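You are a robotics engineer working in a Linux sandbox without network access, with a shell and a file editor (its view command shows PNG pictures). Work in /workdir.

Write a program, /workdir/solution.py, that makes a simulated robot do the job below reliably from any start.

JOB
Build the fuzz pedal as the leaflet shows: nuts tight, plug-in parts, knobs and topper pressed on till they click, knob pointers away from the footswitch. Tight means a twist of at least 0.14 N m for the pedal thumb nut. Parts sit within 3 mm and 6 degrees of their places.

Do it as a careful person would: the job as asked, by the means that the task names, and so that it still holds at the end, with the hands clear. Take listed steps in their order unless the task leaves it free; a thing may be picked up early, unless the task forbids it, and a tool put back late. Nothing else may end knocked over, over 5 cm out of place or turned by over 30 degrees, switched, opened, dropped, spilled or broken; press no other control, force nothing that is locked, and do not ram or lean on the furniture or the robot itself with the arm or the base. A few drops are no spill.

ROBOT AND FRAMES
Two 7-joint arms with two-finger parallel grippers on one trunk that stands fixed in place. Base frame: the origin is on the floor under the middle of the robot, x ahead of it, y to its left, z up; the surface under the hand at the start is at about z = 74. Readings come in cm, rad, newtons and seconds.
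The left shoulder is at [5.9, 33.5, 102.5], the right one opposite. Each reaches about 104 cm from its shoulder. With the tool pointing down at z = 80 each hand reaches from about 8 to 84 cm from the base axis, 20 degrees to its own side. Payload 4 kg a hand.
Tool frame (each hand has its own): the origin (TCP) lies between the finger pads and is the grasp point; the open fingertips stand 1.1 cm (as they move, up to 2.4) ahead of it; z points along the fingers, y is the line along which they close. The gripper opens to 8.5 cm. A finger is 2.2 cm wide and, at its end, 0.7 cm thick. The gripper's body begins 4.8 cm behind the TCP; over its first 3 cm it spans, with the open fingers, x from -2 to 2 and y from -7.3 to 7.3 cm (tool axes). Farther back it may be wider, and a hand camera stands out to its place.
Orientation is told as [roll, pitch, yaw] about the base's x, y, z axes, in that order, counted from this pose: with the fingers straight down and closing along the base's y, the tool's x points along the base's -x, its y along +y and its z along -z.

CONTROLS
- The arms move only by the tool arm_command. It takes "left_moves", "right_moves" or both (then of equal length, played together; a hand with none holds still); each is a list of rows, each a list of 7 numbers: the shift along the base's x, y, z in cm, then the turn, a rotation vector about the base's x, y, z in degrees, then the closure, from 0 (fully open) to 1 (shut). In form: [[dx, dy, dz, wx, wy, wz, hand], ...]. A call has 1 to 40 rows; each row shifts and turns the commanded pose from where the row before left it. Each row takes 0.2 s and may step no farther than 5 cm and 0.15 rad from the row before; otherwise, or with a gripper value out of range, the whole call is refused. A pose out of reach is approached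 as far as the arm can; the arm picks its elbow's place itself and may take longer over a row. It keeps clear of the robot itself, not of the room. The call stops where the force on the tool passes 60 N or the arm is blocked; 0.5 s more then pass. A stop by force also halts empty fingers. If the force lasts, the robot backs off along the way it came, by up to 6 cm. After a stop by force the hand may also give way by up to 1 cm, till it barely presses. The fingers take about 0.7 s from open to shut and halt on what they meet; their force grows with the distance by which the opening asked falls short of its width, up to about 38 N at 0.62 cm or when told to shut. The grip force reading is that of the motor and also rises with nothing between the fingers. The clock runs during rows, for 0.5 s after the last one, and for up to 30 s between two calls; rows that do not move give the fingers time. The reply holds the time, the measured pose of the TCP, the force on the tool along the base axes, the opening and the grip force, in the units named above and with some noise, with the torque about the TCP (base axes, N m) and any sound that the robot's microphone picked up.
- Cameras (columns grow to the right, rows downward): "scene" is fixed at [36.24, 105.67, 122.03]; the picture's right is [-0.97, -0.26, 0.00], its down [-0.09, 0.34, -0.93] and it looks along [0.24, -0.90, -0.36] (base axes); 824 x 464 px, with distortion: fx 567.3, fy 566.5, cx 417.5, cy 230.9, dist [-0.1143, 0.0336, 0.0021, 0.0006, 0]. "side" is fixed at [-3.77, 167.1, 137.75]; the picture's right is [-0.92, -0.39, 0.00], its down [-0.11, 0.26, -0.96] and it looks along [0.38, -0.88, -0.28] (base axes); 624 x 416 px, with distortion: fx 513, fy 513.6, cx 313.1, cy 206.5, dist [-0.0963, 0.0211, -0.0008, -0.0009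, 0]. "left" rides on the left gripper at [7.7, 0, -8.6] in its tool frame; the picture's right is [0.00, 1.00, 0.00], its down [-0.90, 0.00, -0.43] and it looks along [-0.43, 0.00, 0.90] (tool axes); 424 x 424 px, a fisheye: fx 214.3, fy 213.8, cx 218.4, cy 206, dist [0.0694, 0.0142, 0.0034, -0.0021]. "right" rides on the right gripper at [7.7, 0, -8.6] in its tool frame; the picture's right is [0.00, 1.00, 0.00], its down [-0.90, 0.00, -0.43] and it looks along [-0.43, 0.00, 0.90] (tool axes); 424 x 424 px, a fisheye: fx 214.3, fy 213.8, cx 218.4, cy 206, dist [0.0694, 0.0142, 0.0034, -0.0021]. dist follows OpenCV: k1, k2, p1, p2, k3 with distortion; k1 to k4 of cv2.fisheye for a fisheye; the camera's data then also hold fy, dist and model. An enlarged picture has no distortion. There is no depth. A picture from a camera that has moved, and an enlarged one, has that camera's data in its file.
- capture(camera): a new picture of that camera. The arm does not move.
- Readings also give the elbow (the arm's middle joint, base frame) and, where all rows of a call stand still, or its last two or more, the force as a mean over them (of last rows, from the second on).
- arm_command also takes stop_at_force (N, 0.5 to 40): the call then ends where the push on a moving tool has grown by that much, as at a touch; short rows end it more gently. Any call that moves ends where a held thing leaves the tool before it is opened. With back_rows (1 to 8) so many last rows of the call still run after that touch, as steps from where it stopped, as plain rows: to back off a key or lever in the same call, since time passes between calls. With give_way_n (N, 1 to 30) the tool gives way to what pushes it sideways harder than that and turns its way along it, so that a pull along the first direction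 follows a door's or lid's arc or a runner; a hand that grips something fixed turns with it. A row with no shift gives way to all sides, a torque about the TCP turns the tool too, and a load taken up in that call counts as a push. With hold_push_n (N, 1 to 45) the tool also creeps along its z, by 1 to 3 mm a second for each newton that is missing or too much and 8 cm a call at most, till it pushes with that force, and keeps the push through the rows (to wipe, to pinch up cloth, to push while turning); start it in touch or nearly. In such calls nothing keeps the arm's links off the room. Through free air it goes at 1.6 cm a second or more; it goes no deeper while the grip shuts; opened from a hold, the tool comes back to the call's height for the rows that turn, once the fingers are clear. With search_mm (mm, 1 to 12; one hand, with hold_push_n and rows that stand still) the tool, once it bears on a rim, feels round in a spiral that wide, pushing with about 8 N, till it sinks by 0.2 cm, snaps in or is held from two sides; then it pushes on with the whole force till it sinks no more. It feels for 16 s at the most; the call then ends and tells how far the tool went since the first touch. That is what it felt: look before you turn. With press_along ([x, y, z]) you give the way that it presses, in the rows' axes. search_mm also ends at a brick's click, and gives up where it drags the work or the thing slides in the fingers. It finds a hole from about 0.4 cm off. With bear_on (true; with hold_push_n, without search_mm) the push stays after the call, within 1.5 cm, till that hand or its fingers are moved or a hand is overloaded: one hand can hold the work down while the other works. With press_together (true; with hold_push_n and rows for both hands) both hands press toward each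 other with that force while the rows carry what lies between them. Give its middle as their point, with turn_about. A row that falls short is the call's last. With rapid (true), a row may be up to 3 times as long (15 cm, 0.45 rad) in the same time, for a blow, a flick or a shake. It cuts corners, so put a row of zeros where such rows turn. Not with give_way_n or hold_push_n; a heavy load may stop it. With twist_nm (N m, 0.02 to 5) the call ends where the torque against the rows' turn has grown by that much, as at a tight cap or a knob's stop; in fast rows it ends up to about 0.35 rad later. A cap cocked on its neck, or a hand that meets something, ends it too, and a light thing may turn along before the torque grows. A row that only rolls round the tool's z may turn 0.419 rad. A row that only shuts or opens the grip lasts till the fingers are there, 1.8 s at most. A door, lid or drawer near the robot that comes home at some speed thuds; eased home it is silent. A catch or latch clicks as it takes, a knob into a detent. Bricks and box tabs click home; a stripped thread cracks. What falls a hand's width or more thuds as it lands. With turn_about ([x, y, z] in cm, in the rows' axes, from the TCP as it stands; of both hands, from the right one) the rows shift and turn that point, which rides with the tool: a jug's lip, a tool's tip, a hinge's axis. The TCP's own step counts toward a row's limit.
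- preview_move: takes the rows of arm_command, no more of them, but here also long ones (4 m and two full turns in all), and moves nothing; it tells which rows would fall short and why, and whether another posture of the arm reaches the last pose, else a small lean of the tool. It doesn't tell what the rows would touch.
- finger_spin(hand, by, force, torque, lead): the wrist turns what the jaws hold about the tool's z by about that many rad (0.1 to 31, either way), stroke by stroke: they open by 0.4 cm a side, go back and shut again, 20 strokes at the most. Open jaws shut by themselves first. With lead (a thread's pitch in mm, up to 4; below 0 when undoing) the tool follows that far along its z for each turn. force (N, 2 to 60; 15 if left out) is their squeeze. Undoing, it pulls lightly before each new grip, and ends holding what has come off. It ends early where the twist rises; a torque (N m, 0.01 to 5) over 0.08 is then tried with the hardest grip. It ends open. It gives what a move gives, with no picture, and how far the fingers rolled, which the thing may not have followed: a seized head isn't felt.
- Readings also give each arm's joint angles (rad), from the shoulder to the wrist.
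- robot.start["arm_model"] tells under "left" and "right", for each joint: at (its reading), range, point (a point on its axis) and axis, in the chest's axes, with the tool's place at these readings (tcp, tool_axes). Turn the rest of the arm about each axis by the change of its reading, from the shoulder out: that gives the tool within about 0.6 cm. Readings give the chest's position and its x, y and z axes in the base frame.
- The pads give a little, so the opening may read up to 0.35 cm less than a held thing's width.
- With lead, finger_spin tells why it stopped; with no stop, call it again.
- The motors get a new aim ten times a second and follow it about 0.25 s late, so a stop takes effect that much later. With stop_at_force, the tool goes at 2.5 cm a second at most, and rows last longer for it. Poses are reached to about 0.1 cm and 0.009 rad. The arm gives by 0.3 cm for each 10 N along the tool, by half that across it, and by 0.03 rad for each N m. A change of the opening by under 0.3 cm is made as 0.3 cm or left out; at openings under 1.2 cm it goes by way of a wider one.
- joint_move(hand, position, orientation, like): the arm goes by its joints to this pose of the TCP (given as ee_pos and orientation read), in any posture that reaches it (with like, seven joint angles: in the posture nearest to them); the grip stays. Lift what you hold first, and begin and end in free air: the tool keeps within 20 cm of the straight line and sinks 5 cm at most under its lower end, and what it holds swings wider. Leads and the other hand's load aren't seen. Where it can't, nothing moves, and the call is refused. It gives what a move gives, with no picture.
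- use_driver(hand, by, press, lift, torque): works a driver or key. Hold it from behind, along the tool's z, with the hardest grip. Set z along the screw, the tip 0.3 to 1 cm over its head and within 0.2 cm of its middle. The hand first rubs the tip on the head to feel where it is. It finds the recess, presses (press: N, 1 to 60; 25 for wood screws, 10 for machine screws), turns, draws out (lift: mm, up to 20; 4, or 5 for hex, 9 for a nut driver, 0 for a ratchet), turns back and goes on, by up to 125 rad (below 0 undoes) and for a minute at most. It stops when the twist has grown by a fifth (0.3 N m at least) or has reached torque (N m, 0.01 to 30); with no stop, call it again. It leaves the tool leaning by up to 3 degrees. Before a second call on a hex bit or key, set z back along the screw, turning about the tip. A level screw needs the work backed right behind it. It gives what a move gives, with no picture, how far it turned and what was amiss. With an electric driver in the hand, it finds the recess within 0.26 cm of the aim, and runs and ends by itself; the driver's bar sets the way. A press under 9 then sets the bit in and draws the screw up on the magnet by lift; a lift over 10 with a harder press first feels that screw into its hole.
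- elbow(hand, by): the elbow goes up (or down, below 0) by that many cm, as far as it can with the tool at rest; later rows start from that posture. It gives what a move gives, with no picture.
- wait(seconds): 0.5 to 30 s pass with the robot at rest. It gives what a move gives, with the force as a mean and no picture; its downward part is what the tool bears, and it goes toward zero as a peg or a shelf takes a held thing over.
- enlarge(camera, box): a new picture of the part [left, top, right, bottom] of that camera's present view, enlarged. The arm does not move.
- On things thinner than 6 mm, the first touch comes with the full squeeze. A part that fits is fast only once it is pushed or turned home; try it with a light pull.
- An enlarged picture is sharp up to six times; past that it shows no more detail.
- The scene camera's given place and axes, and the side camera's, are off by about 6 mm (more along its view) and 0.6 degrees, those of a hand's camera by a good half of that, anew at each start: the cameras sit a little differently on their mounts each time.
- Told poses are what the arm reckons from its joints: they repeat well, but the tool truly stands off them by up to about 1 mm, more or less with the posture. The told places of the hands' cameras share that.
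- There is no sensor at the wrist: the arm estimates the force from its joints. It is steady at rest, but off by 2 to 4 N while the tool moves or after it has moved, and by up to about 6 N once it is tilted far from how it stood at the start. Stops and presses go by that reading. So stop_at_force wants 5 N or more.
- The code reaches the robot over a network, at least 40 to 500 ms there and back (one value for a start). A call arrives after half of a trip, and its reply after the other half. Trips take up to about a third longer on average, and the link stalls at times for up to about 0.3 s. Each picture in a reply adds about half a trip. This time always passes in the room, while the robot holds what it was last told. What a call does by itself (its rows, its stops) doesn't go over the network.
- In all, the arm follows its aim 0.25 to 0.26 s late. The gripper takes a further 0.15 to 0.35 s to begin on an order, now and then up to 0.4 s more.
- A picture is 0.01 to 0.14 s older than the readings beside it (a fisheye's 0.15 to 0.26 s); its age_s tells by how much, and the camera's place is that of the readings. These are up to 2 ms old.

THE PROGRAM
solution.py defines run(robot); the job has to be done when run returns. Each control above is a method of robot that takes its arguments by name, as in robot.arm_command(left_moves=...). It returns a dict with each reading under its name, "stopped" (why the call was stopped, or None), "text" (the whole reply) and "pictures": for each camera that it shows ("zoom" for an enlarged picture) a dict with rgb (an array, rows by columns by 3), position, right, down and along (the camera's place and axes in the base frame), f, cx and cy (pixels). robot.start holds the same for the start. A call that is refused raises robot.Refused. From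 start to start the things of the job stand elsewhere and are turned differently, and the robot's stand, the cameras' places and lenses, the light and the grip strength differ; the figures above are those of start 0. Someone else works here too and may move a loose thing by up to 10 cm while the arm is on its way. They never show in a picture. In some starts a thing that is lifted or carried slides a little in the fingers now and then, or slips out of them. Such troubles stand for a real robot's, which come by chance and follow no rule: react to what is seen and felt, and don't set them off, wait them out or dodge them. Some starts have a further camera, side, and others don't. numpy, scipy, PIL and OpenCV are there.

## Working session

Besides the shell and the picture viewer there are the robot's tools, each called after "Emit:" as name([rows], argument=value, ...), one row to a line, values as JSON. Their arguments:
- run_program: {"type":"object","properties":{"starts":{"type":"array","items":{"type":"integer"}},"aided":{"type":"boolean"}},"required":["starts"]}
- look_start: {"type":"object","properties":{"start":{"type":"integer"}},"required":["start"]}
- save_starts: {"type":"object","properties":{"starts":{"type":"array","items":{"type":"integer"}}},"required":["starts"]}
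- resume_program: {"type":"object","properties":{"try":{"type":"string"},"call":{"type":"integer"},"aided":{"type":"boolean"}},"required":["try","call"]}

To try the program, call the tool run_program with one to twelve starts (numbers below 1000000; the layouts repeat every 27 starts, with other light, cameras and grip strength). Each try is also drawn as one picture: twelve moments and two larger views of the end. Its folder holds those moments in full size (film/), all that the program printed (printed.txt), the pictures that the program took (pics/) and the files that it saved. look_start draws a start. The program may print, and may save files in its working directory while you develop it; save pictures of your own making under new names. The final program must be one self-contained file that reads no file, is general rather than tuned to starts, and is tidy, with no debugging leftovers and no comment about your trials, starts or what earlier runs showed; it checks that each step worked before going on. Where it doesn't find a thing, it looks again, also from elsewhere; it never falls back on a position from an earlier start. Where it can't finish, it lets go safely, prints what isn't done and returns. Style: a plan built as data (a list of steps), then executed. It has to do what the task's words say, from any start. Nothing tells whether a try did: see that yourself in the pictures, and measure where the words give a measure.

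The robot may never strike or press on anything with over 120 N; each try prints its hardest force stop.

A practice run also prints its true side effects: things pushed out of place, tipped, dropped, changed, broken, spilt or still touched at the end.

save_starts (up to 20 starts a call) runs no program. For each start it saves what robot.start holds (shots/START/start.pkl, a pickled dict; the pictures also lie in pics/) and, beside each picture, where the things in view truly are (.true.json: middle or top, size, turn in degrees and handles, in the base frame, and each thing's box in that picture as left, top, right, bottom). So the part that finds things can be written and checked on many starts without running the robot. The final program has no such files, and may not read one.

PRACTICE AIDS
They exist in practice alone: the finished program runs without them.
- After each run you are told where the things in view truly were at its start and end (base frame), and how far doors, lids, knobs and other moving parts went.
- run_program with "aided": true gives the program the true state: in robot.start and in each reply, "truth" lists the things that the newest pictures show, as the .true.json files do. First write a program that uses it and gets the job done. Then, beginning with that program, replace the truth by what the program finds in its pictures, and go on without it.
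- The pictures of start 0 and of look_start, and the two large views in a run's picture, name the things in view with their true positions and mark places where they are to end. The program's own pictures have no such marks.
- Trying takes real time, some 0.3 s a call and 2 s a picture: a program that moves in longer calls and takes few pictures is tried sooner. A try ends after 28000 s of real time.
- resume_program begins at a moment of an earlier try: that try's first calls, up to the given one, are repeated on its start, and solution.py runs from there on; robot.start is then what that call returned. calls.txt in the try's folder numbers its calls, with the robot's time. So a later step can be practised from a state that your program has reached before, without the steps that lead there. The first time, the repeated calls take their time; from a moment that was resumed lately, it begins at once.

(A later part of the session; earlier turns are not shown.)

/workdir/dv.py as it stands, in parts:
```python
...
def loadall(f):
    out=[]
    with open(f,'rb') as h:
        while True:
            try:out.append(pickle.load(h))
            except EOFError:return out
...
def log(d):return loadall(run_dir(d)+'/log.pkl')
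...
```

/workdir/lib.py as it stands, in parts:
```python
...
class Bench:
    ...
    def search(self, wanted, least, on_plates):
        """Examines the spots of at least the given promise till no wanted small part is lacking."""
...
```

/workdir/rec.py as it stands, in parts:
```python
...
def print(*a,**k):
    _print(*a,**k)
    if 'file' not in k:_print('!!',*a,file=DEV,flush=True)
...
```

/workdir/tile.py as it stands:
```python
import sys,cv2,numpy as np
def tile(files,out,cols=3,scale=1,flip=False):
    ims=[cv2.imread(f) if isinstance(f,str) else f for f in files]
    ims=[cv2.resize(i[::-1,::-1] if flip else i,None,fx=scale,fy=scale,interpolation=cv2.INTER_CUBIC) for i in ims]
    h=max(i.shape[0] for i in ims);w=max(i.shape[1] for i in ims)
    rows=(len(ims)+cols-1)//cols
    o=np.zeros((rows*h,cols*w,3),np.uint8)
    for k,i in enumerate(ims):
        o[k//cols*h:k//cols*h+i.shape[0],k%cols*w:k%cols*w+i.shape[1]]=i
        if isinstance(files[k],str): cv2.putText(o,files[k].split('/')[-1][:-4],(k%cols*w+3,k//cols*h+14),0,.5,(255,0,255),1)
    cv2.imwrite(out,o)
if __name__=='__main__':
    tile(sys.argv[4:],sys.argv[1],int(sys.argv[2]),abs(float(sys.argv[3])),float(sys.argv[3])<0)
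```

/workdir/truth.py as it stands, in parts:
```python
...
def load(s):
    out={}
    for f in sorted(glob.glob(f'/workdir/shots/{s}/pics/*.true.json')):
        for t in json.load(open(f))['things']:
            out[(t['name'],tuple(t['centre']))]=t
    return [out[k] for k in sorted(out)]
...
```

View /workdir/pics/a.png

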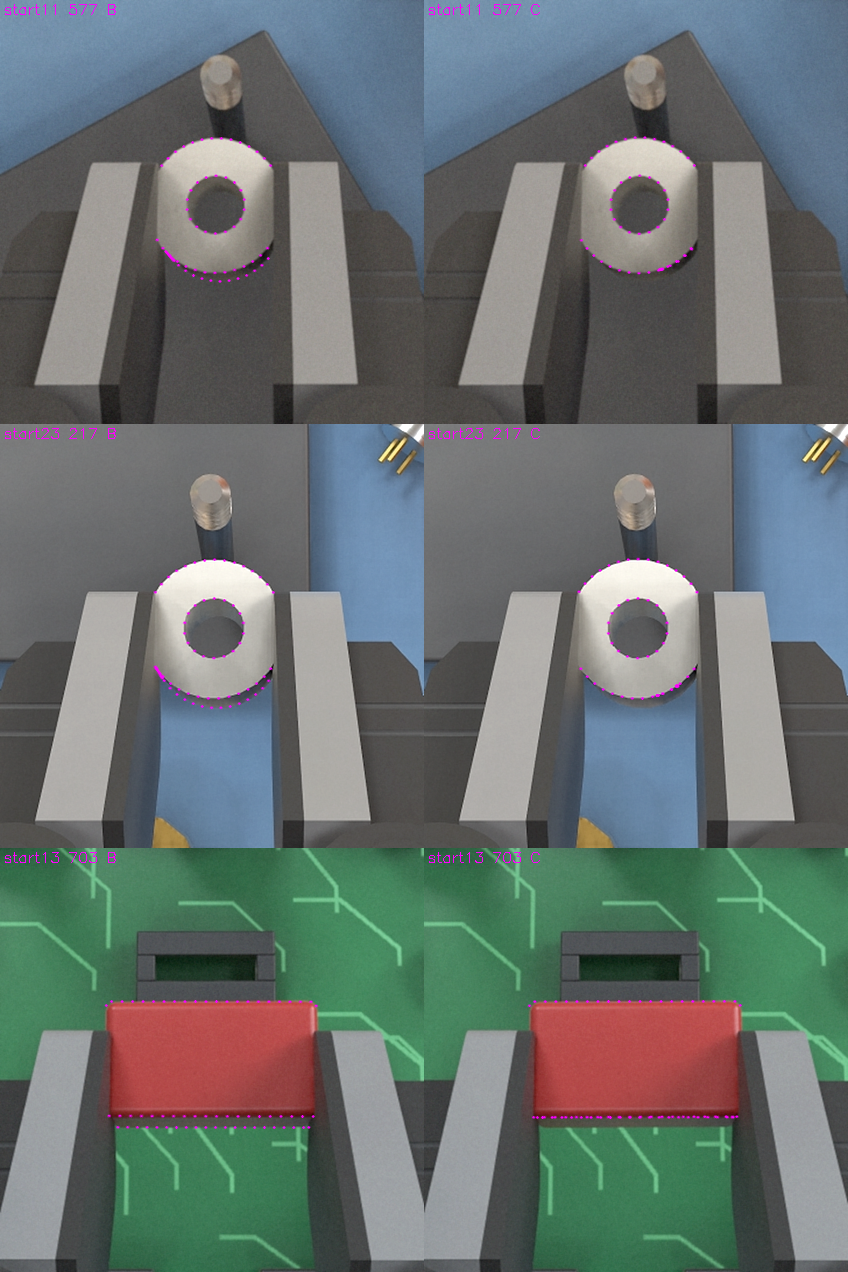

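```bash
cd /workdir && grep -E "^  (34[2-9]|35[0-2]) " runs/025_start23/dev.txt | cut -c1-170; echo; grep -h "T germ" runs/02[345]_start*/dev.txt | awk '{print $NF}' | sort -n | uniq -c | tr '\n' ';'; echo; grep -h "   T .*module" runs/02[345]_start*/dev.txt | awk '{print $NF}' | sort -n | uniq -c| tr '\n' ';'; echo; for s in 14 17; do awk '/== step 9/,/== step 10/' runs/025_start$s/dev.txt | grep -v "travel<pict\|rec" | tail -22 | cut -c1-150; done
```

```text
  342 t670 set_opening<take_hold r [ 60.07 -31.98  77.51] F [ 0.7 -1.2  0.1] w 0.93 T[60.0,-30.0,75.6]^90 
  343 t672 pick_up<_rpick r [ 60.06 -31.99  80.04] F [-0.1 -0.4  1.1] w 0.93 T[60.0,-30.0,78.1]^90 
  344 t678 travel<sight_seat r [69.45  3.37 85.75] F [ 0.6 -0.6  0. ] w 0.93 T[71.1,2.4,83.7]^0 
  346 fit sight_pedal S:circuit board 0.86 n783 d [0.094 0.11  0.053] r [ 0.  -0.  -0.1] at [72.531 -2.56  76.251]
  347 fit look_at_load transistor 0.82 n97 d [ 0.01   0.003 -0.01 ] r [0.  1.1 0. ] at [0.569 0.003 2.497]
  347 fit look_at_load transistor 0.67 n104 d [ 0.001 -0.003  0.   ] r [0. 0. 0.] at [ 0.56  -0.003  2.507]
  348 t681 line_up<plug_in r [71.47  2.44 85.81] F [ 1.9 -1.1 -2. ] w 0.93 T[73.1,1.4,83.8]^1 
  349 t683 descend<line_up r [71.53  2.4  82.13] F [ 0.1 -1.5 -0.6] w 0.93 T[73.2,1.4,80.1]^1 
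  350 t685 steady<line_up r [71.46  2.44 81.41] F [ 0.6 -0.6 -0.5] w 0.93 T[73.1,1.4,79.3]^1 
  351 t687 steady<line_up r [71.55  2.56 81.43] F [ 1.5 -3.   0.3] w 0.93 T[73.2,1.5,79.4]^1 
  352 t688 descend<sink r [71.6   2.55 81.07] F [ 0.1 -1.6  1.1] w 0.93 T[73.2,1.6,79.0]^5 stopped in row 2 (right hand): FORCE

     13 0;     20 1;     14 2;      4 3;      1 4;      3 5;
     11 0;      6 1;      1 2;      1 3;      1 4;      1 8;
  432 t908 steady<take_hold r [ 66.28 -23.42  79.75] F [-0.3 -0.8  0.8] w 2.0  
  433 t910 descend<take_hold r [ 66.27 -23.43  77.54] F [ 0.4 -0.6  0.4] w 2.0  
  434 t911 set_opening<take_hold r [ 66.27 -23.42  77.51] F [ 0.2 -0.7  0.4] w 0.96 T[67.2,-21.8,75.6]^90 
  435 t912 pick_up<_rpick r [ 66.3  -23.45  80.02] F [-0.1 -1.5 -1.7] w 0.96 T[67.3,-21.8,78.1]^90 
  436 t921 travel<sight_seat r [70.25 -6.12 87.99] F [-0.1 -1.1  0.3] w 0.96 T[71.6,-4.7,86.1]^22 
  437 t925 travel<sight_seat r [71.51 -0.43 85.67] F [ 0.2 -1.6 -1.4] w 0.96 T[72.6,1.2,83.7]^4 
  439 fit sight_pedal S:circuit board 0.85 n849 d [-0.125 -0.036  0.045] r [0.  0.  0.2] at [72.506  7.549 76.203]
  440 fit look_at_load transistor 0.72 n78 d [0.034 0.005 0.025] r [0.  2.1 0. ] at [0.634 0.005 2.502]
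  440 fit look_at_load transistor 0.64 n109 d [0.022 0.003 0.016] r [-0.  0. -0.] at [0.622 0.003 2.493]
  441 t928 line_up<plug_in r [72.17  1.75 85.83] F [-0.1 -0.2 -1.1] w 0.91 T[73.2,3.3,83.8]^5 
  442 t930 descend<line_up r [72.18  1.75 82.26] F [-0.9 -1.  -0.3] w 0.91 T[73.2,3.3,80.3]^5 
  443 t932 steady<line_up r [72.17  1.73 81.41] F [-1.  -0.9 -0.5] w 0.91 T[73.2,3.3,79.4]^5 
  444 t933 descend<sink r [72.22  1.78 80.9 ] F [-0.6 -2.1  1.3] w 0.91 T[73.2,3.3,78.9]^2 stopped in row 2 (right hand): FORCE
  445 t935 push_home<plug_in r [72.23  1.75 80.52] F [-3.2 -3.6  6.5] w 0.91 T[73.2,3.3,78.6]^2 heard: snap
  446 t936 push_home<plug_in r [72.23  1.77 80.52] F [-3.1 -3.5  6.6] w 0.91 T[73.2,3.3,78.6]^2 
  447 t938 set_opening<let_go r [72.21  1.76 80.52] F [-0.1 -1.7  0.5] w 1.64  
  448 t939 let_go<plug_in r [72.22  1.78 82.6 ] F [-1.3 -0.4 -1. ] w 1.64  
   T pedal base [72.5, 7.5, 78.3] -90.0 0
   T germanium transistor [73.2, 3.3, 78.6] -105.0 2
   T germanium transistor [73.2, 11.7, 78.6] 136.0 2
STATE 10 call 448 real 1422 cpu 189
== step 10 lay the battery
  372 t766 pick_up<_rpick r [ 59.63 -38.12  79.93] F [-0.2 -0.4  0.5] w 0.97 T[60.2,-36.2,78.0]^90 
  373 t775 travel<sight_seat r [ 68.34 -21.57  88.04] F [ 0.  -1.3 -0.5] w 0.97 T[69.5,-19.9,86.1]^27 
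  374 t779 travel<sight_seat r [ 71.44 -15.53  85.78] F [-0.7 -0.2  0.1] w 0.97 T[72.4,-13.9,83.8]^1 
  376 fit sight_pedal S:circuit board 0.84 n857 d [-0.057  0.008  0.013] r [ 0.  -0.  -0.1] at [72.548 -7.568 76.204]
  377 fit look_at_load transistor 0.75 n80 d [ 0.022  0.018 -0.031] r [-0.   1.2 -0. ] at [0.562 0.018 2.494]
  377 fit look_at_load transistor 0.72 n109 d [ 0.008 -0.002  0.008] r [-0. -0. -0.] at [ 0.548 -0.002  2.533]
  378 t782 line_up<plug_in r [ 72.44 -13.68  85.87] F [-0.6  0.4 -0.5] w 0.97 T[73.4,-12.0,83.8]^2 
  379 t784 descend<line_up r [ 72.4  -13.66  82.16] F [ 0.7 -1.4  0.8] w 0.97 T[73.4,-12.0,80.1]^1 
  380 t786 steady<line_up r [ 72.43 -13.67  81.43] F [ 0.2 -0.4  1.3] w 0.97 T[73.4,-12.0,79.4]^1 
  381 t788 steady<line_up r [ 72.26 -13.45  81.4 ] F [-0.6  0.   0. ] w 0.97 T[73.2,-11.8,79.4]^1 
  382 t789 steady<line_up r [ 72.24 -13.39  81.4 ] F [ 0.2 -0.5  0.8] w 0.97 T[73.2,-11.7,79.4]^1 
  383 t791 descend<sink r [ 72.24 -13.4   81.  ] F [ 0.  -0.1  0.9] w 0.92 T[73.2,-11.8,79.0]^2 stopped in row 2 (right hand): FORCE
  384 t792 push_home<plug_in r [ 72.23 -13.38  80.85] F [-1.8 -1.1  8.6] w 0.92 T[73.2,-11.7,78.9]^1 
  385 t794 push_home<plug_in r [ 72.25 -13.39  80.79] F [-3.3 -0.5 11.3] w 0.92 T[73.2,-11.7,78.8]^2 
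  386 t795 push_home<plug_in r [ 72.22 -13.39  80.52] F [-3.7 -0.8 14.9] w 0.92 T[73.2,-11.7,78.5]^2 heard: snap
  387 t797 push_home<plug_in r [ 72.24 -13.37  80.55] F [-0.7  0.8  5.6] w 0.92 T[73.2,-11.7,78.6]^2 
  388 t799 set_opening<let_go r [ 72.23 -13.37  80.55] F [-0.1  0.6  0.9] w 1.72  
  389 t800 let_go<plug_in r [ 72.17 -13.39  82.64] F [-0.6 -0.5 -1. ] w 1.72  
   T pedal base [72.5, -7.5, 78.3] -90.0 0
   T germanium transistor [73.2, -11.7, 78.6] -102.0 2
STATE 10 call 389 real 1449 cpu 157
== step 10 lay the battery
```

```bash
cd /workdir && grep  "   T .*module" runs/02[345]_start*/dev.txt | awk '$NF>2'; awk '/== step 7/,/== step 8/' runs/024_start13/dev.txt | tail -16 | cut -c1-150; python3 tl.py 2>&1 | head -3; cat tl.py; grep -l "push_with_fingertips.*T\[" runs/02[345]*/dev.txt
```

```text
runs/023_start4/dev.txt:   T clipping module [70.8, 2.4, 83.9] 90.0 3
runs/025_start21/dev.txt:   T clipping module [73.2, -2.4, 78.7] 90.0 8
runs/025_start23/dev.txt:   T clipping module [73.2, -2.7, 78.6] 90.0 4
  748 fit look_at_load transistor 0.69 n109 d [ 0.     0.001 -0.001] r [0. 0. 0.] at [0.516 0.001 2.434]
  749 t1483 line_up<press r [71.56 -7.45 85.76] F [0.2 0.  0.4] w 0.96 T[73.1,-8.5,83.8]^0 
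  750 t1486 descend<line_up r [71.59 -7.52 82.13] F [-0.7  0.1  2. ] w 0.96 T[73.2,-8.6,80.2]^0 
  751 t1487 steady<line_up r [71.55 -7.44 81.35] F [ 0.7 -0.3  1.8] w 0.96 T[73.1,-8.5,79.4]^0 
  752 t1489 steady<line_up r [71.46 -7.46 81.44] F [ 1.  -0.2  1.1] w 0.96 T[73.0,-8.5,79.5]^0 
  753 t1491 steady<line_up r [71.32 -7.33 81.37] F [ 0.8 -1.2  1.1] w 0.96 T[72.9,-8.4,79.5]^0 
  754 t1492 descend<press r [71.51 -7.37 80.72] F [-1.8 -0.6  5.8] w 0.96 T[73.1,-8.4,78.8]^1 
  755 t1494 push_home<press r [71.51 -7.38 80.47] F [-2.6 -0.2  7. ] w 0.96 T[73.1,-8.4,78.5]^1 heard: snap
  756 t1495 set_opening<let_go r [71.5  -7.38 80.47] F [-0.3 -1.2  1.2] w 1.72  
  757 t1496 let_go<press r [71.52 -7.45 82.58] F [ 0.2 -2.2 -2.3] w 1.72  
  758 t1498 look_at_seat<check_seated r [71.57 -7.51 85.04] F [-3.3  0.3  0.6] w 1.68  
  759 fit look_at_seat transistor 0.67 n132 d [0.064 0.037 0.003] r [-0.  0. -0.] at [73.011 -8.267 78.822]
   T pedal base [72.4, -12.5, 78.3] -90.0 0
   T germanium transistor [73.1, -8.4, 78.6] 143.0 1
STATE 8 call 759 real 2166 cpu 355
== step 8 press the transistor
Traceback (most recent call last):
  File "/workdir/tl.py", line 4, in <module>
    d,a,b,name=sys.argv[1],int(sys.argv[2]),int(sys.argv[3]),sys.argv[4]
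"""python3 tl.py rundir n0 n1 name: truth beside readings"""
from dv import *
import sys
d,a,b,name=sys.argv[1],int(sys.argv[2]),int(sys.argv[3]),sys.argv[4]
for n,call,k,q in log('runs/'+d):
    if a<=n<=b and call!='enlarge':
        h=k.get('hand') or ('left' if 'left_moves' in k else 'right')
        P=np.array(q[h+'_ee_pos'])
        tr=[(t['centre'],t['tilt']) for t in q.get('truth') or [] if name in t['name'] and np.linalg.norm(t['centre']-P)<5]
        bb=[(t['centre'],t['yaw'],t['tilt']) for t in q.get('truth') or [] if 'circuit' in t['name']]
        print(n,k.get('hold_push_n',''),P,q[h+'_force'],q[h+'_opening'],*tr,*bb,'SNAP'*('snap' in q['text']))
```

```bash
cd /workdir && for s in 21 23; do awk '/== step 7/,/== step 8/' runs/025_start$s/dev.txt | grep -A30 "fit look_at_load" | tail -24 | cut -c1-150 | grep -v "steady\|STATE\|== "; done
```

```text
  279 fit look_at_load module 0.60 n42 d [-0.022 -0.001 -0.014] r [ 0.  0. -0.] at [ 0.361 -0.001  2.687]
  280 t595 line_up<plug_in r [71.43 -2.59 86.05] F [-1.9  0.4 -1.5] w 2.2 T[73.2,-2.6,83.8]^1 
  281 t597 descend<line_up r [71.47 -2.53 82.43] F [ 0.7  1.  -3.2] w 2.2 T[73.3,-2.6,80.2]^1 
  284 t602 descend<sink r [71.35 -2.46 81.32] F [-1.2 -0.3 -0.4] w 2.2 T[73.1,-2.5,79.1]^0 stopped in row 2 (right hand): FORCE
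  285 t604 push_home<plug_in r [71.36 -2.45 81.25] F [-2.  -0.7  9.3] w 2.2 T[73.2,-2.5,79.1]^0 
  286 t606 push_home<plug_in r [71.35 -2.44 81.23] F [-3.3 -1.4 11.7] w 2.2 T[73.2,-2.5,79.0]^0 
  287 t607 push_home<plug_in r [71.35 -2.42 81.2 ] F [-5.  -0.6 15.2] w 2.2 T[73.2,-2.4,79.0]^0 
  288 t609 push_home<plug_in r [71.38 -2.41 81.22] F [-0.7  0.4  5.8] w 2.2 T[73.2,-2.4,79.0]^0 
  289 t613 wiggle<plug_in r [71.37 -2.39 81.21] F [-3.5 -0.4  6.3] w 2.2 T[73.2,-2.4,79.0]^0 
  290 t615 push_home<plug_in r [71.36 -2.39 81.2 ] F [-2.9 -1.1  8.6] w 2.2 T[73.2,-2.4,79.0]^1 
  291 t616 push_home<plug_in r [71.37 -2.39 81.2 ] F [-3.8 -1.4 11.2] w 2.2 T[73.2,-2.4,79.0]^0 
  292 t618 push_home<plug_in r [71.32 -2.38 81.04] F [-2.5 -0.8 14.9] w 2.2 T[73.2,-2.4,78.9]^0 
  293 t620 push_home<plug_in r [71.35 -2.37 81.01] F [-4.4 -2.  19.8] w 2.2 T[73.2,-2.4,78.9]^1 
  294 t622 push_home<plug_in r [71.54 -2.39 80.85] F [-3.6 -0.9 22.4] w 2.2 T[73.3,-2.4,78.8]^7 
  295 t623 push_home<plug_in r [71.6  -2.39 80.47] F [-1.4 -2.3 26.2] w 2.2 T[73.3,-2.4,78.6]^8 heard: snap
  296 t625 push_home<plug_in r [71.64 -2.39 80.52] F [0.6 1.1 6.6] w 2.2 T[73.3,-2.4,78.7]^9 
  297 t627 set_opening<let_go r [71.61 -2.38 80.52] F [ 0.4  0.7 -3. ] w 3.0  
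  298 t628 let_go<plug_in r [71.3  -2.47 82.09] F [-0.1  0.4 -1.4] w 2.96  
   T pedal base [72.5, -2.5, 78.3] -90.0 0
   T clipping module [73.2, -2.4, 78.7] 90.0 8
  278 t536 descend<take_hold l [59.9  28.76 77.5 ] F [ 2.7 -0.7  1.2] w 3.15  
  279 t537 set_opening<take_hold l [59.9  28.73 77.49] F [ 2.8 -0.7  1.4] w 2.18 T[59.9,26.7,75.7]^90 
  280 t538 pick_up<_rpick l [59.83 28.72 80.02] F [ 2.3 -2.  -1.1] w 2.18 T[59.8,26.7,78.2]^90 
  281 t546 travel<sight_seat l [68.83 -2.54 86.1 ] F [ 0.9  1.  -0.3] w 2.18 T[70.7,-2.5,84.0]^0 
  283 fit sight_pedal S:circuit board 0.89 n753 d [ 0.039 -0.07   0.015] r [-0.   0.   0.1] at [72.437 -2.671 76.199]
  284 fit look_at_load module 0.73 n61 d [-0.034  0.    -0.037] r [ 0.1  0.7 -0.1] at [0.237 0.    2.686]
  284 fit look_at_load module 0.62 n61 d [-0.024 -0.    -0.022] r [-0. -0.  0.] at [ 0.246 -0.     2.702]
  285 t548 line_up<plug_in l [71.19 -2.6  86.16] F [-0.8  0.  -1.8] w 2.18 T[73.0,-2.5,84.0]^1 
  286 t551 descend<line_up l [71.18 -2.63 82.51] F [ 0.6 -0.1  2.8] w 2.18 T[73.0,-2.6,80.4]^1 
  289 t555 descend<sink l [71.33 -2.7  81.27] F [-0.1  1.   5.7] w 2.18 T[73.1,-2.6,79.2]^0 
  290 t557 push_home<plug_in l [71.33 -2.72 81.18] F [-2.   2.   9.4] w 2.18 T[73.1,-2.7,79.1]^0 
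  291 t558 push_home<plug_in l [71.32 -2.73 81.14] F [-1.6  1.6 11. ] w 2.18 T[73.1,-2.7,79.1]^0 
  292 t560 push_home<plug_in l [71.29 -2.75 81.11] F [-3.9  2.4 16.1] w 2.18 T[73.1,-2.7,79.0]^0 
  293 t562 push_home<plug_in l [71.28 -2.74 81.1 ] F [-4.3  2.4 19.4] w 2.18 T[73.1,-2.7,79.0]^1 
  294 t563 push_home<plug_in l [71.41 -2.73 80.64] F [-2.9  1.6 19.6] w 2.18 T[73.2,-2.7,78.6]^3 heard: snap
  295 t565 push_home<plug_in l [71.44 -2.74 80.68] F [0.8 0.9 6.6] w 2.18 T[73.2,-2.7,78.6]^4 
  296 t566 set_opening<let_go l [71.43 -2.74 80.68] F [1.2 0.2 2.4] w 2.89  
  297 t567 let_go<plug_in l [71.29 -2.71 82.81] F [ 0.4 -0.5 -0.9] w 2.89  
   T pedal base [72.5, -2.5, 78.3] -90.0 0
   T clipping module [73.2, -2.7, 78.6] 90.0 4
```

```bash
cd /workdir && grep -h "out of reach" runs/02[345]_start*/dev.txt | sed 's/.* w [0-9.]* //' | sed 's/[0-9.]\+/#/g' | sort | uniq -c | sort -rn | head -8 | cut -c1-330; grep -c "out of reach" runs/02[45]_start*/dev.txt | grep -v ":0"; cat t36.py; python3 - <<'EOF'
import pickle,numpy as np
s=pickle.load(open('/workdir/shots/0/start.pkl','rb'))
for h in('left','right'):
    m=s['arm_model'][h];print(h,np.round(m['range'],2).tolist(),np.round(m['at'],2))
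EOF
```

```text
     42  right hand out of reach, approached as far as the arm can: row # (row #: joint # at its end (# is at the shoulder); short by # cm and # rad)
      8 T[#,-#,#]^# right hand out of reach, approached as far as the arm can: row # (row #: joint #, # at its end (# is at the shoulder); short by # cm and # rad)
      5 T[#,-#,#]^# right hand out of reach, approached as far as the arm can: row # (row #: joint # at its end (# is at the shoulder); short by # cm and # rad)
runs/025_start15/dev.txt:29
runs/025_start20/dev.txt:26
from dv import *
import sys
for d in sorted(glob.glob('runs/02[3-5]_start*')):
    L=loadall(d+'/log.pkl');out=[]
    for h in('left','right'):
        J=np.array([q[h+'_joint angles'] for n,name,k,q in L if h+'_joint angles' in q]);E=np.array([q[h+'_elbow'] for n,name,k,q in L if h+'_elbow' in q])
        out.append(f"{h[0]} j6<0:{(J[:,5]<0).mean():.2f} minj6 {J[:,5].min():.2f} j3 {J[:,2].min():.1f}..{J[:,2].max():.1f} ez {E[:,2].min():.0f}")
    print(d[5:],' | '.join(out))
for d,h in (('025_start15','right'),('025_start20','right')):
    L=loadall(f'runs/{d}/log.pkl');prev=None;c=0
    for n,name,k,q in L:
        if name=='enlarge':continue
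        j=q[h+'_joint angles']
        if prev and np.sign(j[5])!=np.sign(prev[1][5]) and c<3:
            c+=1
            for a in(prev,(n,j,q[h+'_elbow'],q[h+'_ee_pos'],q[h+'_orientation'])):print(d,*a)
        prev=(n,j,q[h+'_elbow'],q[h+'_ee_pos'],q[h+'_orientation'])
left [[-3.05, 3.05], [-2.2, 2.2], [-3.05, 3.05], [0.03, 2.53], [-3.05, 3.05], [-2.04, 2.04], [-3.05, 3.05]] [-0.26  0.32 -0.58  1.49  0.17  1.39  2.82]
right [[-3.05, 3.05], [-2.2, 2.2], [-3.05, 3.05], [0.03, 2.53], [-3.05, 3.05], [-2.04, 2.04], [-3.05, 3.05]] [-0.22  0.56 -0.89  1.4   0.43  1.39  2.47]
```

```bash
cd /workdir && cat > t42.py <<'EOF'
from dv import *
import sys
d,a,b,h=sys.argv[1],int(sys.argv[2]),int(sys.argv[3]),sys.argv[4]
for n,call,k,q in log('runs/'+d):
    if a<=n<=b and h+'_moves' in k and len(k[h+'_moves'])>8:
        print(n,len(k[h+'_moves']),np.array(q[h+'_ee_pos']).round(0),np.array(q[h+'_joint angles']).round(1),np.array(q[h+'_elbow']).round(0),'OOR'*('out of reach' in q['text']))
EOF
grep -n "out of reach" runs/025_start15/dev.txt | head -1 | cut -c1-60; grep "out of reach" runs/025_start20/dev.txt | head -1 | cut -c1-60
```

```text
725:  707 t1546 travel<hover r [ 69.29 -12.44  87.67] F [-1.
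  447 t924 travel<set_down r [ 55.32 -32.79  87.96] F [ 0.  
```

```bash
cd /workdir && python3 t42.py 025_start15 655 735 right; echo; python3 t42.py 025_start20 425 460 right
```

```text
658 29 [ 59. -26.  82.] [0.7 0.9 0.3 1.6 0.7 0.8 1. ] [ 31. -13. 130.] 
664 33 [ 51. -22.  86.] [ 0.4  0.5  0.2  2.  -0.3  0.4  0.3] [ 23. -26. 140.] 
666 10 [ 52. -35.  86.] [ 0.2  0.5  0.3  2.  -0.3  0.4  0.3] [ 25. -30. 140.] 
668 10 [ 60. -28.  86.] [ 0.3  0.6  0.3  1.7 -0.3  0.6  0.3] [ 29. -27. 137.] 
670 21 [ 60. -29.  82.] [-0.   1.   0.4  1.1 -0.7  1.5 -0.6] [ 42. -35. 123.] 
677 25 [62. -2. 86.] [ 0.9  0.8  0.2  1.9 -1.1 -0.6  0.4] [ 25.  -9. 132.] 
695 13 [66. -2. 89.] [ 0.3  1.1 -0.8  0.6 -2.4 -1.5  2.9] [ 43. -23. 120.] 
707 17 [ 69. -12.  88.] [-0.1  1.5 -1.9  0.9 -1.5 -1.8  3.1] [ 47. -37. 108.] OOR
709 21 [ 69. -13.  88.] [-0.1  1.5 -1.9  0.9 -1.5 -1.8  3.1] [ 48. -37. 107.] OOR
710 17 [ 69. -13.  87.] [-0.1  1.5 -1.9  0.9 -1.5 -1.8  3.1] [ 48. -37. 107.] OOR
715 12 [ 67. -27.  86.] [-0.5  1.5 -1.8  1.4 -1.4 -1.6  2.3] [ 43. -53. 108.] 
717 10 [ 67. -40.  86.] [-0.7  1.5 -1.8  1.4 -1.4 -1.7  2.3] [ 38. -60. 107.] 
719 10 [ 76. -33.  86.] [-0.4  1.5 -1.8  1.  -1.4 -1.6  2.5] [ 44. -51. 108.] 
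721 17 [ 76. -33.  88.] [-0.4  1.5 -1.9  1.  -1.5 -1.6  3.1] [ 43. -52. 107.] OOR
723 12 [ 76. -33.  88.] [-0.4  1.5 -1.9  1.  -1.5 -1.6  3.1] [ 43. -52. 108.] OOR
724 12 [ 76. -33.  88.] [-0.4  1.5 -1.9  1.  -1.5 -1.6  3.1] [ 43. -52. 108.] OOR
731 10 [ 67. -40.  86.] [-0.7  1.4 -1.8  1.4 -1.5 -1.6  2.3] [ 38. -60. 108.] 
733 10 [ 76. -33.  86.] [-0.4  1.4 -1.7  1.  -1.4 -1.6  2.5] [ 44. -51. 108.] 
735 17 [ 76. -33.  88.] [-0.4  1.4 -1.8  1.  -1.5 -1.6  3.1] [ 43. -52. 109.] OOR

441 12 [ 52. -30.  80.] [ 0.7  0.8  1.   1.8  2.3 -1.  -2.5] [ 32. -14. 130.] 
447 26 [ 55. -33.  88.] [ 0.6  1.5  2.   1.6  1.7 -2.  -3.1] [ 40.  -9. 105.] OOR
450 18 [ 57. -35.  83.] [ 0.6  1.6  2.1  1.6  1.5 -2.1 -3.1] [ 42. -11. 100.] OOR
453 15 [ 52. -30.  86.] [ 0.9  1.3  1.8  2.   1.7 -1.6 -1.9] [ 32.  -2. 112.] 
455 10 [ 51. -43.  86.] [ 0.6  1.3  1.8  2.   1.7 -1.6 -1.9] [ 39. -10. 113.] 
457 10 [ 60. -37.  86.] [ 0.7  1.3  1.8  1.8  1.6 -1.6 -2.1] [ 39.  -8. 112.] 
459 10 [ 52. -30.  85.] [ 0.9  1.3  1.8  2.   1.7 -1.6 -1.9] [ 32.  -2. 113.] 
```

```bash
cd /workdir && cat > t43.py <<'EOF'
from dv import *
for d in sorted(glob.glob('runs/02[4-5]_start*')):
    L=loadall(d+'/log.pkl');out=[]
    for h in('left','right'):
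        J=np.array([q[h+'_joint angles'] for n,name,k,q in L[8:] if h+'_moves' in k and n>30])
        out.append(f"{h[0]} |j3|{abs(J[:,2]).max():.1f} |j5|{abs(J[:,4]).max():.1f} j6>{J[:,5].min():.1f} |j7|{abs(J[:,6]).max():.1f} n5:{(abs(J[:,4])>1.8).sum()} n7:{(abs(J[:,6])>2.8).sum()}")
    print(d[5:],' | '.join(out))
L=loadall('runs/025_start14/log.pkl')
for h in('left','right'):
    print([q[h+'_joint angles'] for n,name,k,q in L if h+'_moves' in k and q[h+'_ee_pos'][2]>100 and abs(q[h+'_ee_pos'][1])>45][::8][:5])
EOF
python3 t43.py
```

```text
024_start10 l |j3|0.6 |j5|0.9 j6>0.3 |j7|1.6 n5:0 n7:0 | r |j3|0.6 |j5|0.4 j6>0.3 |j7|1.2 n5:0 n7:0
024_start11 l |j3|0.6 |j5|0.4 j6>0.3 |j7|1.6 n5:0 n7:0 | r |j3|0.6 |j5|0.9 j6>0.3 |j7|1.3 n5:0 n7:0
024_start12 l |j3|0.7 |j5|0.4 j6>0.3 |j7|1.9 n5:0 n7:0 | r |j3|0.8 |j5|1.3 j6>-0.2 |j7|1.8 n5:0 n7:0
024_start13 l |j3|1.3 |j5|1.0 j6>0.3 |j7|1.9 n5:0 n7:0 | r |j3|1.1 |j5|1.3 j6>-0.3 |j7|1.8 n5:0 n7:0
024_start2 l |j3|1.5 |j5|1.4 j6>-0.1 |j7|2.0 n5:0 n7:0 | r |j3|1.0 |j5|1.2 j6>0.1 |j7|2.2 n5:0 n7:0
024_start4 l |j3|1.2 |j5|1.3 j6>0.4 |j7|1.4 n5:0 n7:0 | r |j3|0.5 |j5|0.8 j6>-0.0 |j7|1.5 n5:0 n7:0
024_start6 l |j3|1.0 |j5|1.4 j6>0.3 |j7|1.6 n5:0 n7:0 | r |j3|1.2 |j5|1.1 j6>-0.2 |j7|2.3 n5:0 n7:0
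024_start7 l |j3|0.6 |j5|1.4 j6>0.4 |j7|2.0 n5:0 n7:0 | r |j3|0.9 |j5|1.2 j6>0.2 |j7|2.5 n5:0 n7:0
024_start8 l |j3|0.6 |j5|1.6 j6>0.3 |j7|1.7 n5:0 n7:0 | r |j3|1.5 |j5|2.1 j6>0.3 |j7|2.3 n5:11 n7:0
024_start9 l |j3|0.6 |j5|0.8 j6>0.2 |j7|1.8 n5:0 n7:0 | r |j3|1.8 |j5|2.4 j6>-0.1 |j7|1.7 n5:5 n7:0
025_start14 l |j3|0.8 |j5|1.0 j6>-0.5 |j7|2.1 n5:0 n7:0 | r |j3|1.1 |j5|1.6 j6>0.4 |j7|2.4 n5:0 n7:0
025_start15 l |j3|0.6 |j5|1.4 j6>0.3 |j7|2.0 n5:0 n7:0 | r |j3|2.0 |j5|2.4 j6>-1.8 |j7|3.1 n5:45 n7:75
025_start16 l |j3|0.7 |j5|1.3 j6>0.3 |j7|1.8 n5:0 n7:0 | r |j3|0.8 |j5|1.1 j6>0.3 |j7|2.2 n5:0 n7:0
025_start17 l |j3|1.0 |j5|1.1 j6>-0.2 |j7|1.9 n5:0 n7:0 | r |j3|0.8 |j5|1.0 j6>0.2 |j7|2.7 n5:0 n7:0
025_start18 l |j3|1.1 |j5|0.7 j6>0.1 |j7|1.9 n5:0 n7:0 | r |j3|1.0 |j5|1.6 j6>0.4 |j7|2.1 n5:0 n7:0
025_start19 l |j3|0.8 |j5|1.4 j6>0.3 |j7|1.9 n5:0 n7:0 | r |j3|0.9 |j5|0.5 j6>0.2 |j7|1.8 n5:0 n7:0
025_start20 l |j3|0.7 |j5|1.2 j6>-0.0 |j7|1.6 n5:0 n7:0 | r |j3|2.1 |j5|2.6 j6>-2.1 |j7|3.1 n5:157 n7:84
025_start21 l |j3|0.9 |j5|1.2 j6>0.3 |j7|2.2 n5:0 n7:0 | r |j3|1.4 |j5|1.4 j6>0.2 |j7|1.8 n5:0 n7:0
025_start22 l |j3|0.9 |j5|0.8 j6>-0.2 |j7|2.0 n5:0 n7:0 | r |j3|0.7 |j5|1.0 j6>0.3 |j7|0.7 n5:0 n7:0
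025_start23 l |j3|0.9 |j5|1.1 j6>-0.1 |j7|1.8 n5:0 n7:0 | r |j3|0.7 |j5|1.0 j6>0.3 |j7|1.4 n5:0 n7:0
[[-0.108, 0.195, 0.284, 1.794, -0.141, 1.0, 0.45], [-0.138, 0.194, 0.253, 1.796, -0.138, 0.997, 0.447]]
[[0.138, 0.215, 0.599, 1.806, -0.234, 1.011, 0.546], [0.068, 0.211, 0.511, 1.803, -0.215, 1.005, 0.527]]
```

```bash
cd /workdir && for s in 19 21; do echo "### $s"; grep -E "slide_pedal|sight_pedal S:face|^!!|== step 1[789]" runs/025_start$s/dev.txt | awk '/step 17/,/step 19/' | cut -c1-175; done; awk '/== step 17/,/== step 18/' runs/025_start18/dev.txt | grep -E "^PICK|^!!|slide_pedal<|sight_pedal|rec " | cut -c1-165
```

```text
### 19
== step 17 screw the thumb nut
  548 fit sight_pedal S:face plate 0.92 n242 d [-0.023 -0.044  0.008] r [0.  0.  0.1] at [69.417 -2.443 76.148]
  552 t1272 slide_pedal<screw l [62.8  -1.16 84.79] F [10.5 -0.2 -0.4] w 0.81  
  554 t1275 let_go<slide_pedal l [61.59 -1.34 86.89] F [ 0.   0.3 -0.5] w 1.52  
  555 t1277 slide_pedal<screw l [61.59 -1.33 86.84] F [-0.1  0.2 -0.5] w 1.52  
  556 fit sight_pedal S:face plate 0.54 n233 d [0.038 0.01  0.009] r [-0.   0.   0.3] at [62.911 -1.307 76.158]
  565 fit sight_pedal S:face plate 0.54 n236 d [-0.111 -0.038  0.012] r [-0. -0.  0.] at [62.801 -1.345 76.17 ]
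== step 18 slide back
  587 fit sight_pedal S:face plate 0.91 n177 d [0.13  0.051 0.054] r [ 0.   0.  -0.1] at [62.93  -1.293 76.225]
  592 t1533 slide_pedal<slide_back r [65.89 -1.89 83.8 ] F [ 7.   2.5 -1.1] w 0.81  stopped in row 8 (right hand): FORCE
  594 t1537 let_go<slide_pedal r [65.44 -1.91 86.32] F [-0.6  1.  -0.5] w 1.59  
  595 t1538 slide_pedal<slide_back r [65.43 -1.93 86.25] F [-0.5  1.1 -0.4] w 1.59  
  596 fit sight_pedal S:face plate 0.95 n168 d [-0.059 -0.037  0.022] r [0.  0.  0.4] at [65.471 -1.499 76.247]
!! Trying to slide back: the pedal did not slide all the way.
  598 fit sight_pedal S:face plate 0.94 n184 d [0.029 0.004 0.003] r [ 0. -0. -0.] at [65.501 -1.496 76.25 ]
  602 t1552 slide_pedal<slide_back r [69.32 -2.59 84.21] F [-6.7  0.8  2.5] w 0.81  
  604 t1556 let_go<slide_pedal r [69.92 -3.02 86.78] F [1.2 1.  0.3] w 1.52  
  605 t1557 slide_pedal<slide_back r [69.91 -3.03 86.74] F [1.2 0.9 0.5] w 1.52  
  606 fit sight_pedal S:face plate 0.92 n175 d [ 0.095 -0.012 -0.001] r [0.  0.  0.2] at [68.881 -1.942 76.249]
== step 19 press the topper
### 21
== step 17 screw the thumb nut
  453 fit sight_pedal S:face plate 0.94 n212 d [-0.07   0.032  0.061] r [0.  0.  0.2] at [72.5   -2.396 76.282]
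  458 t970 slide_pedal<screw r [63.06 -1.2  84.38] F [12.7 -0.7  1. ] w 0.8  
  460 t973 let_go<slide_pedal r [61.78 -0.85 86.37] F [ 1.1  1.1 -0.6] w 1.59  
  461 t974 slide_pedal<screw r [61.77 -0.88 86.37] F [ 1.2  1.  -0.7] w 1.59  
  462 fit sight_pedal S:face plate 0.93 n195 d [ 0.099 -0.054 -0.03 ] r [0.  0.  0.5] at [63.107 -0.914 76.251]
!! Trying to screw the thumb nut: the pedal did not slide all the way.
  485 fit sight_pedal S:face plate 0.93 n270 d [-0.025 -0.012  0.006] r [ 0.  -0.  -0.1] at [63.083 -0.927 76.257]
  490 t1035 slide_pedal<screw r [62.92 -1.18 84.32] F [9.4 2.1 0.2] w 0.8  
  492 t1038 let_go<slide_pedal r [62.42 -1.14 86.58] F [ 1.2  0.3 -0.9] w 1.59  
  493 t1039 slide_pedal<screw r [62.42 -1.15 86.5 ] F [ 2.1  0.8 -0.3] w 1.59  
  494 fit sight_pedal S:face plate 0.90 n237 d [ 0.097 -0.028 -0.008] r [0.  0.  0.2] at [62.632 -1.143 76.249]
  504 fit sight_pedal S:face plate 0.89 n261 d [ 0.005 -0.011  0.003] r [-0.   0.1 -0. ] at [62.637 -1.155 76.252]
== step 18 slide back
  523 fit sight_pedal S:face plate 0.91 n199 d [-0.024  0.015 -0.008] r [0.  0.  0.1] at [62.619 -1.137 76.233]
  528 t1282 slide_pedal<slide_back r [72.17 -2.27 83.8 ] F [-5.2  1.4 -2.1] w 0.8  
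  530 t1285 let_go<slide_pedal r [72.3  -2.63 86.39] F [ 2.6  0.5 -1.1] w 1.59  
  531 t1286 slide_pedal<slide_back r [72.31 -2.65 86.3 ] F [ 2.7  0.5 -1.1] w 1.59  
  532 fit sight_pedal S:face plate 0.92 n185 d [ 0.058 -0.014  0.012] r [-0.   0.   0.4] at [72.07  -2.021 76.245]
== step 19 press the topper
PICK thumb nut [61.304  0.803 75.692] t0 l c0.3 0/0>-51/0 (0.30,0.60) w2.07 -> [59.5   26.5   75.842] t0
  419 rec [59.5 26.5] thumb nut 0.79 t0; 1.6s
  426 fit sight_pedal S:face plate 0.90 n239 d [-0.052 -0.052  0.011] r [ 0. -0. -0.] at [72.462 -2.553 76.212]
  431 t948 slide_pedal<screw r [72.   -2.73 83.97] F [-2.7  0.3 -1.7] w 0.81  stopped in row 5 (right hand): FORCE
  434 t953 slide_pedal<screw r [71.72 -2.78 86.69] F [ 1.6 -1.  -0.3] w 1.59  
  435 fit sight_pedal S:face plate 0.92 n229 d [-0.021 -0.031  0.03 ] r [-0.  -0.   0.1] at [71.86  -2.622 76.242]
!! Trying to screw the thumb nut: the pedal did not slide all the way.
  437 fit sight_pedal S:face plate 0.91 n242 d [ 0.025  0.026 -0.011] r [-0.  -0.   0.1] at [71.884 -2.594 76.231]
  441 t972 slide_pedal<screw r [62.92 -1.03 84.22] F [12.8 -3.8  2.8] w 0.81  
  444 t976 slide_pedal<screw r [61.71 -0.6  86.31] F [ 0.3 -1.7 -1. ] w 1.59  
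  445 fit sight_pedal S:face plate 0.94 n228 d [-0.025  0.01   0.013] r [0.  0.  0.1] at [62.918 -0.922 76.244]
!! Trying to screw the thumb nut: the pedal did not slide all the way.
  447 fit sight_pedal S:face plate 0.91 n261 d [ 0.007  0.035 -0.004] r [0. 0. 0.] at [62.925 -0.888 76.24 ]
  452 t992 slide_pedal<screw r [63.19 -0.93 84.08] F [11.1  2.   1.5] w 0.81  
  455 t996 slide_pedal<screw r [62.59 -0.85 86.43] F [ 0.7  0.1 -0.7] w 1.59  
  456 fit sight_pedal S:face plate 0.89 n228 d [ 0.095 -0.085  0.005] r [-0.   0.   0.1] at [62.869 -0.989 76.245]
PICK thumb nut [57.213 15.185 75.692] t0 l c1.5 -60/0>-30/0 (0.00,0.45) w2.07 -> [69.906  3.959 81.045] t0
  467 fit sight_pedal S:face plate 0.88 n267 d [ 0.078 -0.002 -0.023] r [ 0.  -0.  -0.2] at [62.947 -0.99  76.222]
!! Trying to screw the thumb nut: the nut did not come tight on the face plate.
  481 fit sight_pedal S:face plate 0.91 n239 d [-0.078 -0.058  0.028] r [-0.  -0.   0.1] at [62.869 -1.049 76.251]
  486 t1080 slide_pedal<screw r [63.21 -1.01 84.02] F [10.5  0.7 -0.5] w 0.81  
  489 t1085 slide_pedal<screw r [62.54 -0.83 86.43] F [0.8 0.7 0.2] w 1.59  
  490 fit sight_pedal S:face plate 0.90 n258 d [-0.011  0.039  0.008] r [-0.   0.   0.3] at [62.83  -1.013 76.26 ]
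PICK thumb nut [ 59.851 -21.609  75.692] t0 r c0.2 0/0>51/0 (-0.15,0.60) w2.07 -> [ 59.5   -28.     75.842] t0
  505 rec [ 59.5 -28. ] thumb nut 0.82 t0; 1.0s
PICK thumb nut [ 59.63  -27.847  75.692] t0 r c0.2 75/0>-28/0 (0.00,0.60) w2.07 -> [ 59.5   -28.     75.842] t0
  524 rec [ 59.5 -28. ] thumb nut 0.81 t0; 1.1s
PICK thumb nut [ 59.636 -27.739  75.692] t0 r c0.2 -45/0>17/0 (0.00,0.60) w2.07 -> [ 59.5   -28.     75.842] t0
  543 rec [ 59.5 -28. ] thumb nut 0.82 t0; 0.9s
PICK thumb nut [ 59.618 -27.792  75.692] t0 r c0.2 75/0>24/0 (0.00,0.60) w2.07 -> [ 59.5   -28.     75.842] t0
  562 rec [ 59.5 -28. ] thumb nut 0.73 t0; 1.0s
PICK thumb nut [ 59.659 -27.776  75.692] t0 r c0.2 -45/0>-96/0 (0.00,0.60) w2.07 -> [ 59.5   -28.     75.842] t0
  581 rec [ 59.5 -28. ] thumb nut 0.81 t0; 0.8s
!! Trying to screw the thumb nut: the thumb nut does not come to lie the right way.
  587 fit sight_pedal S:face plate 0.90 n283 d [-0.001 -0.012 -0.009] r [-0.  0.  0.] at [62.83  -1.026 76.251]
  592 t1313 slide_pedal<screw r [62.9  -1.21 84.18] F [10.8  2.4  0.3] w 0.81  
  595 t1318 slide_pedal<screw r [62.31 -1.21 86.38] F [ 0.5  1.6 -0.1] w 1.59  
  596 fit sight_pedal S:face plate 0.88 n239 d [ 0.076 -0.063 -0.007] r [-0.   0.   0.1] at [62.59  -1.157 76.244]
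PICK thumb nut [53.815 22.193 75.692] t0 l c1.4 -75/0>88/0 (0.00,0.45) w2.07 -> [69.646  3.766 81.044] t0
  606 fit sight_pedal S:face plate 0.85 n253 d [ 0.038  0.035 -0.019] r [ 0. -0.  0.] at [62.629 -1.122 76.224]
```

```bash
cd /workdir && cat > t44.py <<'EOF'
from dv import *
import re
for d in sorted(glob.glob('runs/02[5-9]_start*')):
    ns=[int(l.split()[0]) for l in open(d+'/dev.txt') if re.search(r't\d+ (slide_pedal|drag)<',l)]
    L={n:(c,k,q) for n,c,k,q in log(d)}
    for n in ns:
        c,k,q=L[n]
        if 'stop_at_force' in k:
            h='left' if 'left_moves' in k else 'right';R=np.array(k[h+'_moves']);p0=np.array(L[n-1][2][h+'_ee_pos']);p1=np.array(q[h+'_ee_pos'])
            b=[t for t in q['truth'] if 'base' in t['name']]
            print(d[9:],n,h[0],'asked',R[:,:3].sum(0)[:2].round(1),'yaw',R[:,5].sum().round(),'lag',(p0+R[:,:3].sum(0)-p1).round(1),'F',np.array(q[h+'_force']).round(),'STOP'*bool(q['stopped']),b[0]['centre'] if b else '',b[0]['tilt'] if b else '')
EOF
python3 t44.py; grep -n "MAT_HALF =\|MAT_THICKNESS =" src/*.py
```

```text
start14 537 l asked [-10.1   1.8] yaw 0.0 lag [-5.1  0.7 -0.3] F [-3.  2. -3.] STOP [67.6, 8.5, 78.3] 0
start14 548 l asked [-5.   2.1] yaw 0.0 lag [-0.7  0.1 -0.3] F [10. -2.  0.]  [63.6, 10.5, 78.3] 0
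start14 584 l asked [ 8.8 -3.1] yaw -1.0 lag [ 0.1 -0.2  0. ] F [-11.   5.   3.]  [72.2, 7.7, 78.3] 0
start15 565 r asked [-10.6   2.1] yaw -0.0 lag [-0.8  0.3 -0.4] F [10. -2.  2.]  [63.1, -0.8, 78.3] 0
start15 622 r asked [ 9.4 -1.6] yaw -0.0 lag [ 8.9 -1.5  0. ] F [4. 0. 1.] STOP [63.6, -0.8, 78.3] 0
start15 632 r asked [ 9.  -1.8] yaw -0.0 lag [ 0.6 -0.5 -0. ] F [-12.   1.   2.]  [71.9, -2.1, 78.3] 0
start16 534 r asked [-10.7   2.1] yaw -0.0 lag [-1.   0.5 -0.4] F [12. -5.  4.]  [63.1, -1.1, 78.3] 0
start16 545 r asked [-1.  1.] yaw 0.0 lag [-0.8  0.9 -0.2] F [ 10. -10.   1.]  [62.9, -1.1, 78.3] 0
start16 556 r asked [-0.9 -0.1] yaw 0.0 lag [-0.5  0.  -0.2] F [12.  0.  0.]  [62.7, -1.1, 78.3] 0
start16 594 r asked [ 9.9 -1.5] yaw 0.0 lag [ 0.5 -0.5 -0.1] F [-10.  -1.   4.]  [72.0, -2.0, 78.3] 0
start17 492 r asked [ -5.2 -18. ] yaw -1.0 lag [-0.1 -0.7 -0.3] F [2. 7. 0.]  [67.6, -24.5, 78.3] 0
start17 645 r asked [ 4.7 17. ] yaw -1.0 lag [-0.1  0.9  0.1] F [ -4. -10.  -0.]  [72.5, -8.6, 78.3] 0
start18 431 r asked [-10.5   1.8] yaw -0.0 lag [-9.8  1.9 -0.1] F [-3.  0. -2.] STOP [71.8, -2.6, 78.3] 0
start18 441 r asked [-10.1   2. ] yaw -0.0 lag [-1.   0.3 -0.4] F [13. -4.  3.]  [63.0, -1.0, 78.3] 0
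start18 452 r asked [-0.9  0. ] yaw -0.0 lag [-0.6  0.1 -0.1] F [11.  2.  2.]  [63.0, -1.0, 78.3] 0
start18 486 r asked [-0.8  0.2] yaw 0.0 lag [-0.7  0.2 -0.1] F [10.  1. -0.]  [62.9, -1.0, 78.3] 0
start18 592 r asked [-1.  -0.2] yaw -0.0 lag [-0.6 -0.1 -0.2] F [11.  2.  0.]  [62.7, -1.1, 78.3] 0
start18 629 r asked [ 9.7 -1.4] yaw 1.0 lag [ 0.4 -0.3  0. ] F [-10.   1.   0.]  [72.0, -2.2, 78.3] 0
start19 552 l asked [-7.5  1. ] yaw -0.0 lag [-0.8 -0.2 -0.5] F [10. -0. -0.]  [63.1, -1.4, 78.3] 0
start19 592 r asked [ 6.3 -1. ] yaw -1.0 lag [ 3.7 -0.8 -0.2] F [ 7.  2. -1.] STOP [65.6, -1.6, 78.3] 0
start19 602 r asked [ 3.8 -0.9] yaw -1.0 lag [ 0.5 -0.4  0. ] F [-7.  1.  2.]  [69.0, -2.0, 78.3] 0
start20 981 r asked [-7.3  6.1] yaw -0.0 lag [-0.7  0.7 -0.2] F [ 9. -8.  0.]  [62.9, -4.0, 78.3] 0
start20 1023 r asked [-0.6  1.1] yaw -0.0 lag [-0.2  0.5  0.1] F [-0. -8. -1.]  [62.6, -3.4, 78.3] 0
start20 1061 r asked [ 6.6 -5.6] yaw 2.0 lag [ 0.3 -0.6  0.2] F [-8.  4.  1.]  [68.9, -8.4, 78.3] 0
start21 458 r asked [-10.5   1.8] yaw 0.0 lag [-0.9  0.3 -0.6] F [13. -1.  1.]  [63.2, -1.0, 78.3] 0
start21 490 r asked [-1.1 -0.2] yaw 0.0 lag [-0.5  0.  -0.2] F [9. 2. 0.]  [62.7, -1.1, 78.3] 0
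start21 528 r asked [ 9.9 -1.3] yaw -0.0 lag [ 0.4 -0.4  0. ] F [-5.  1. -2.]  [72.1, -2.0, 78.3] 0
start22 1319 l asked [-10.7  -0. ] yaw 0.0 lag [-1.1 -0.2 -0.3] F [13. -1.  3.]  [63.3, 2.6, 78.3] 0
start23 506 r asked [-10.1   2.9] yaw 0.0 lag [-0.9  0.4 -0.5] F [ 8. -3.  3.]  [63.6, -0.1, 78.3] 0
start23 517 r asked [-0.9  0. ] yaw -0.0 lag [-0.6  0.1 -0.1] F [ 9.  1. -0.]  [63.4, -0.1, 78.3] 0
start23 556 r asked [ 8.9 -2.4] yaw 0.0 lag [ 0.7 -0.6 -0.2] F [-15.   2.   4.]  [71.5, -2.0, 78.3] 0
start23 567 r asked [ 0.8 -0.6] yaw -1.0 lag [ 0.7 -0.6 -0.1] F [-15.   2.   5.]  [71.5, -2.0, 78.3] 0
start23 577 r asked [ 0.8 -0.6] yaw -1.0 lag [ 0.8 -0.6 -0.1] F [-15.   2.   5.]  [71.6, -2.0, 78.3] 0
start23 587 r asked [ 0.8 -0.7] yaw -1.0 lag [ 0.7 -0.7 -0.1] F [-14.   2.   4.]  [71.6, -2.0, 78.3] 0
start23 597 r asked [ 0.7 -0.5] yaw -1.0 lag [ 0.7 -0.5 -0.1] F [-12.   3.   1.]  [71.7, -2.0, 78.3] 0
src/p24_survey.py:7:MAT_HALF, MAT_MARGIN, MAT_THICKNESS = (16, 38), 0.4, 1.1
```

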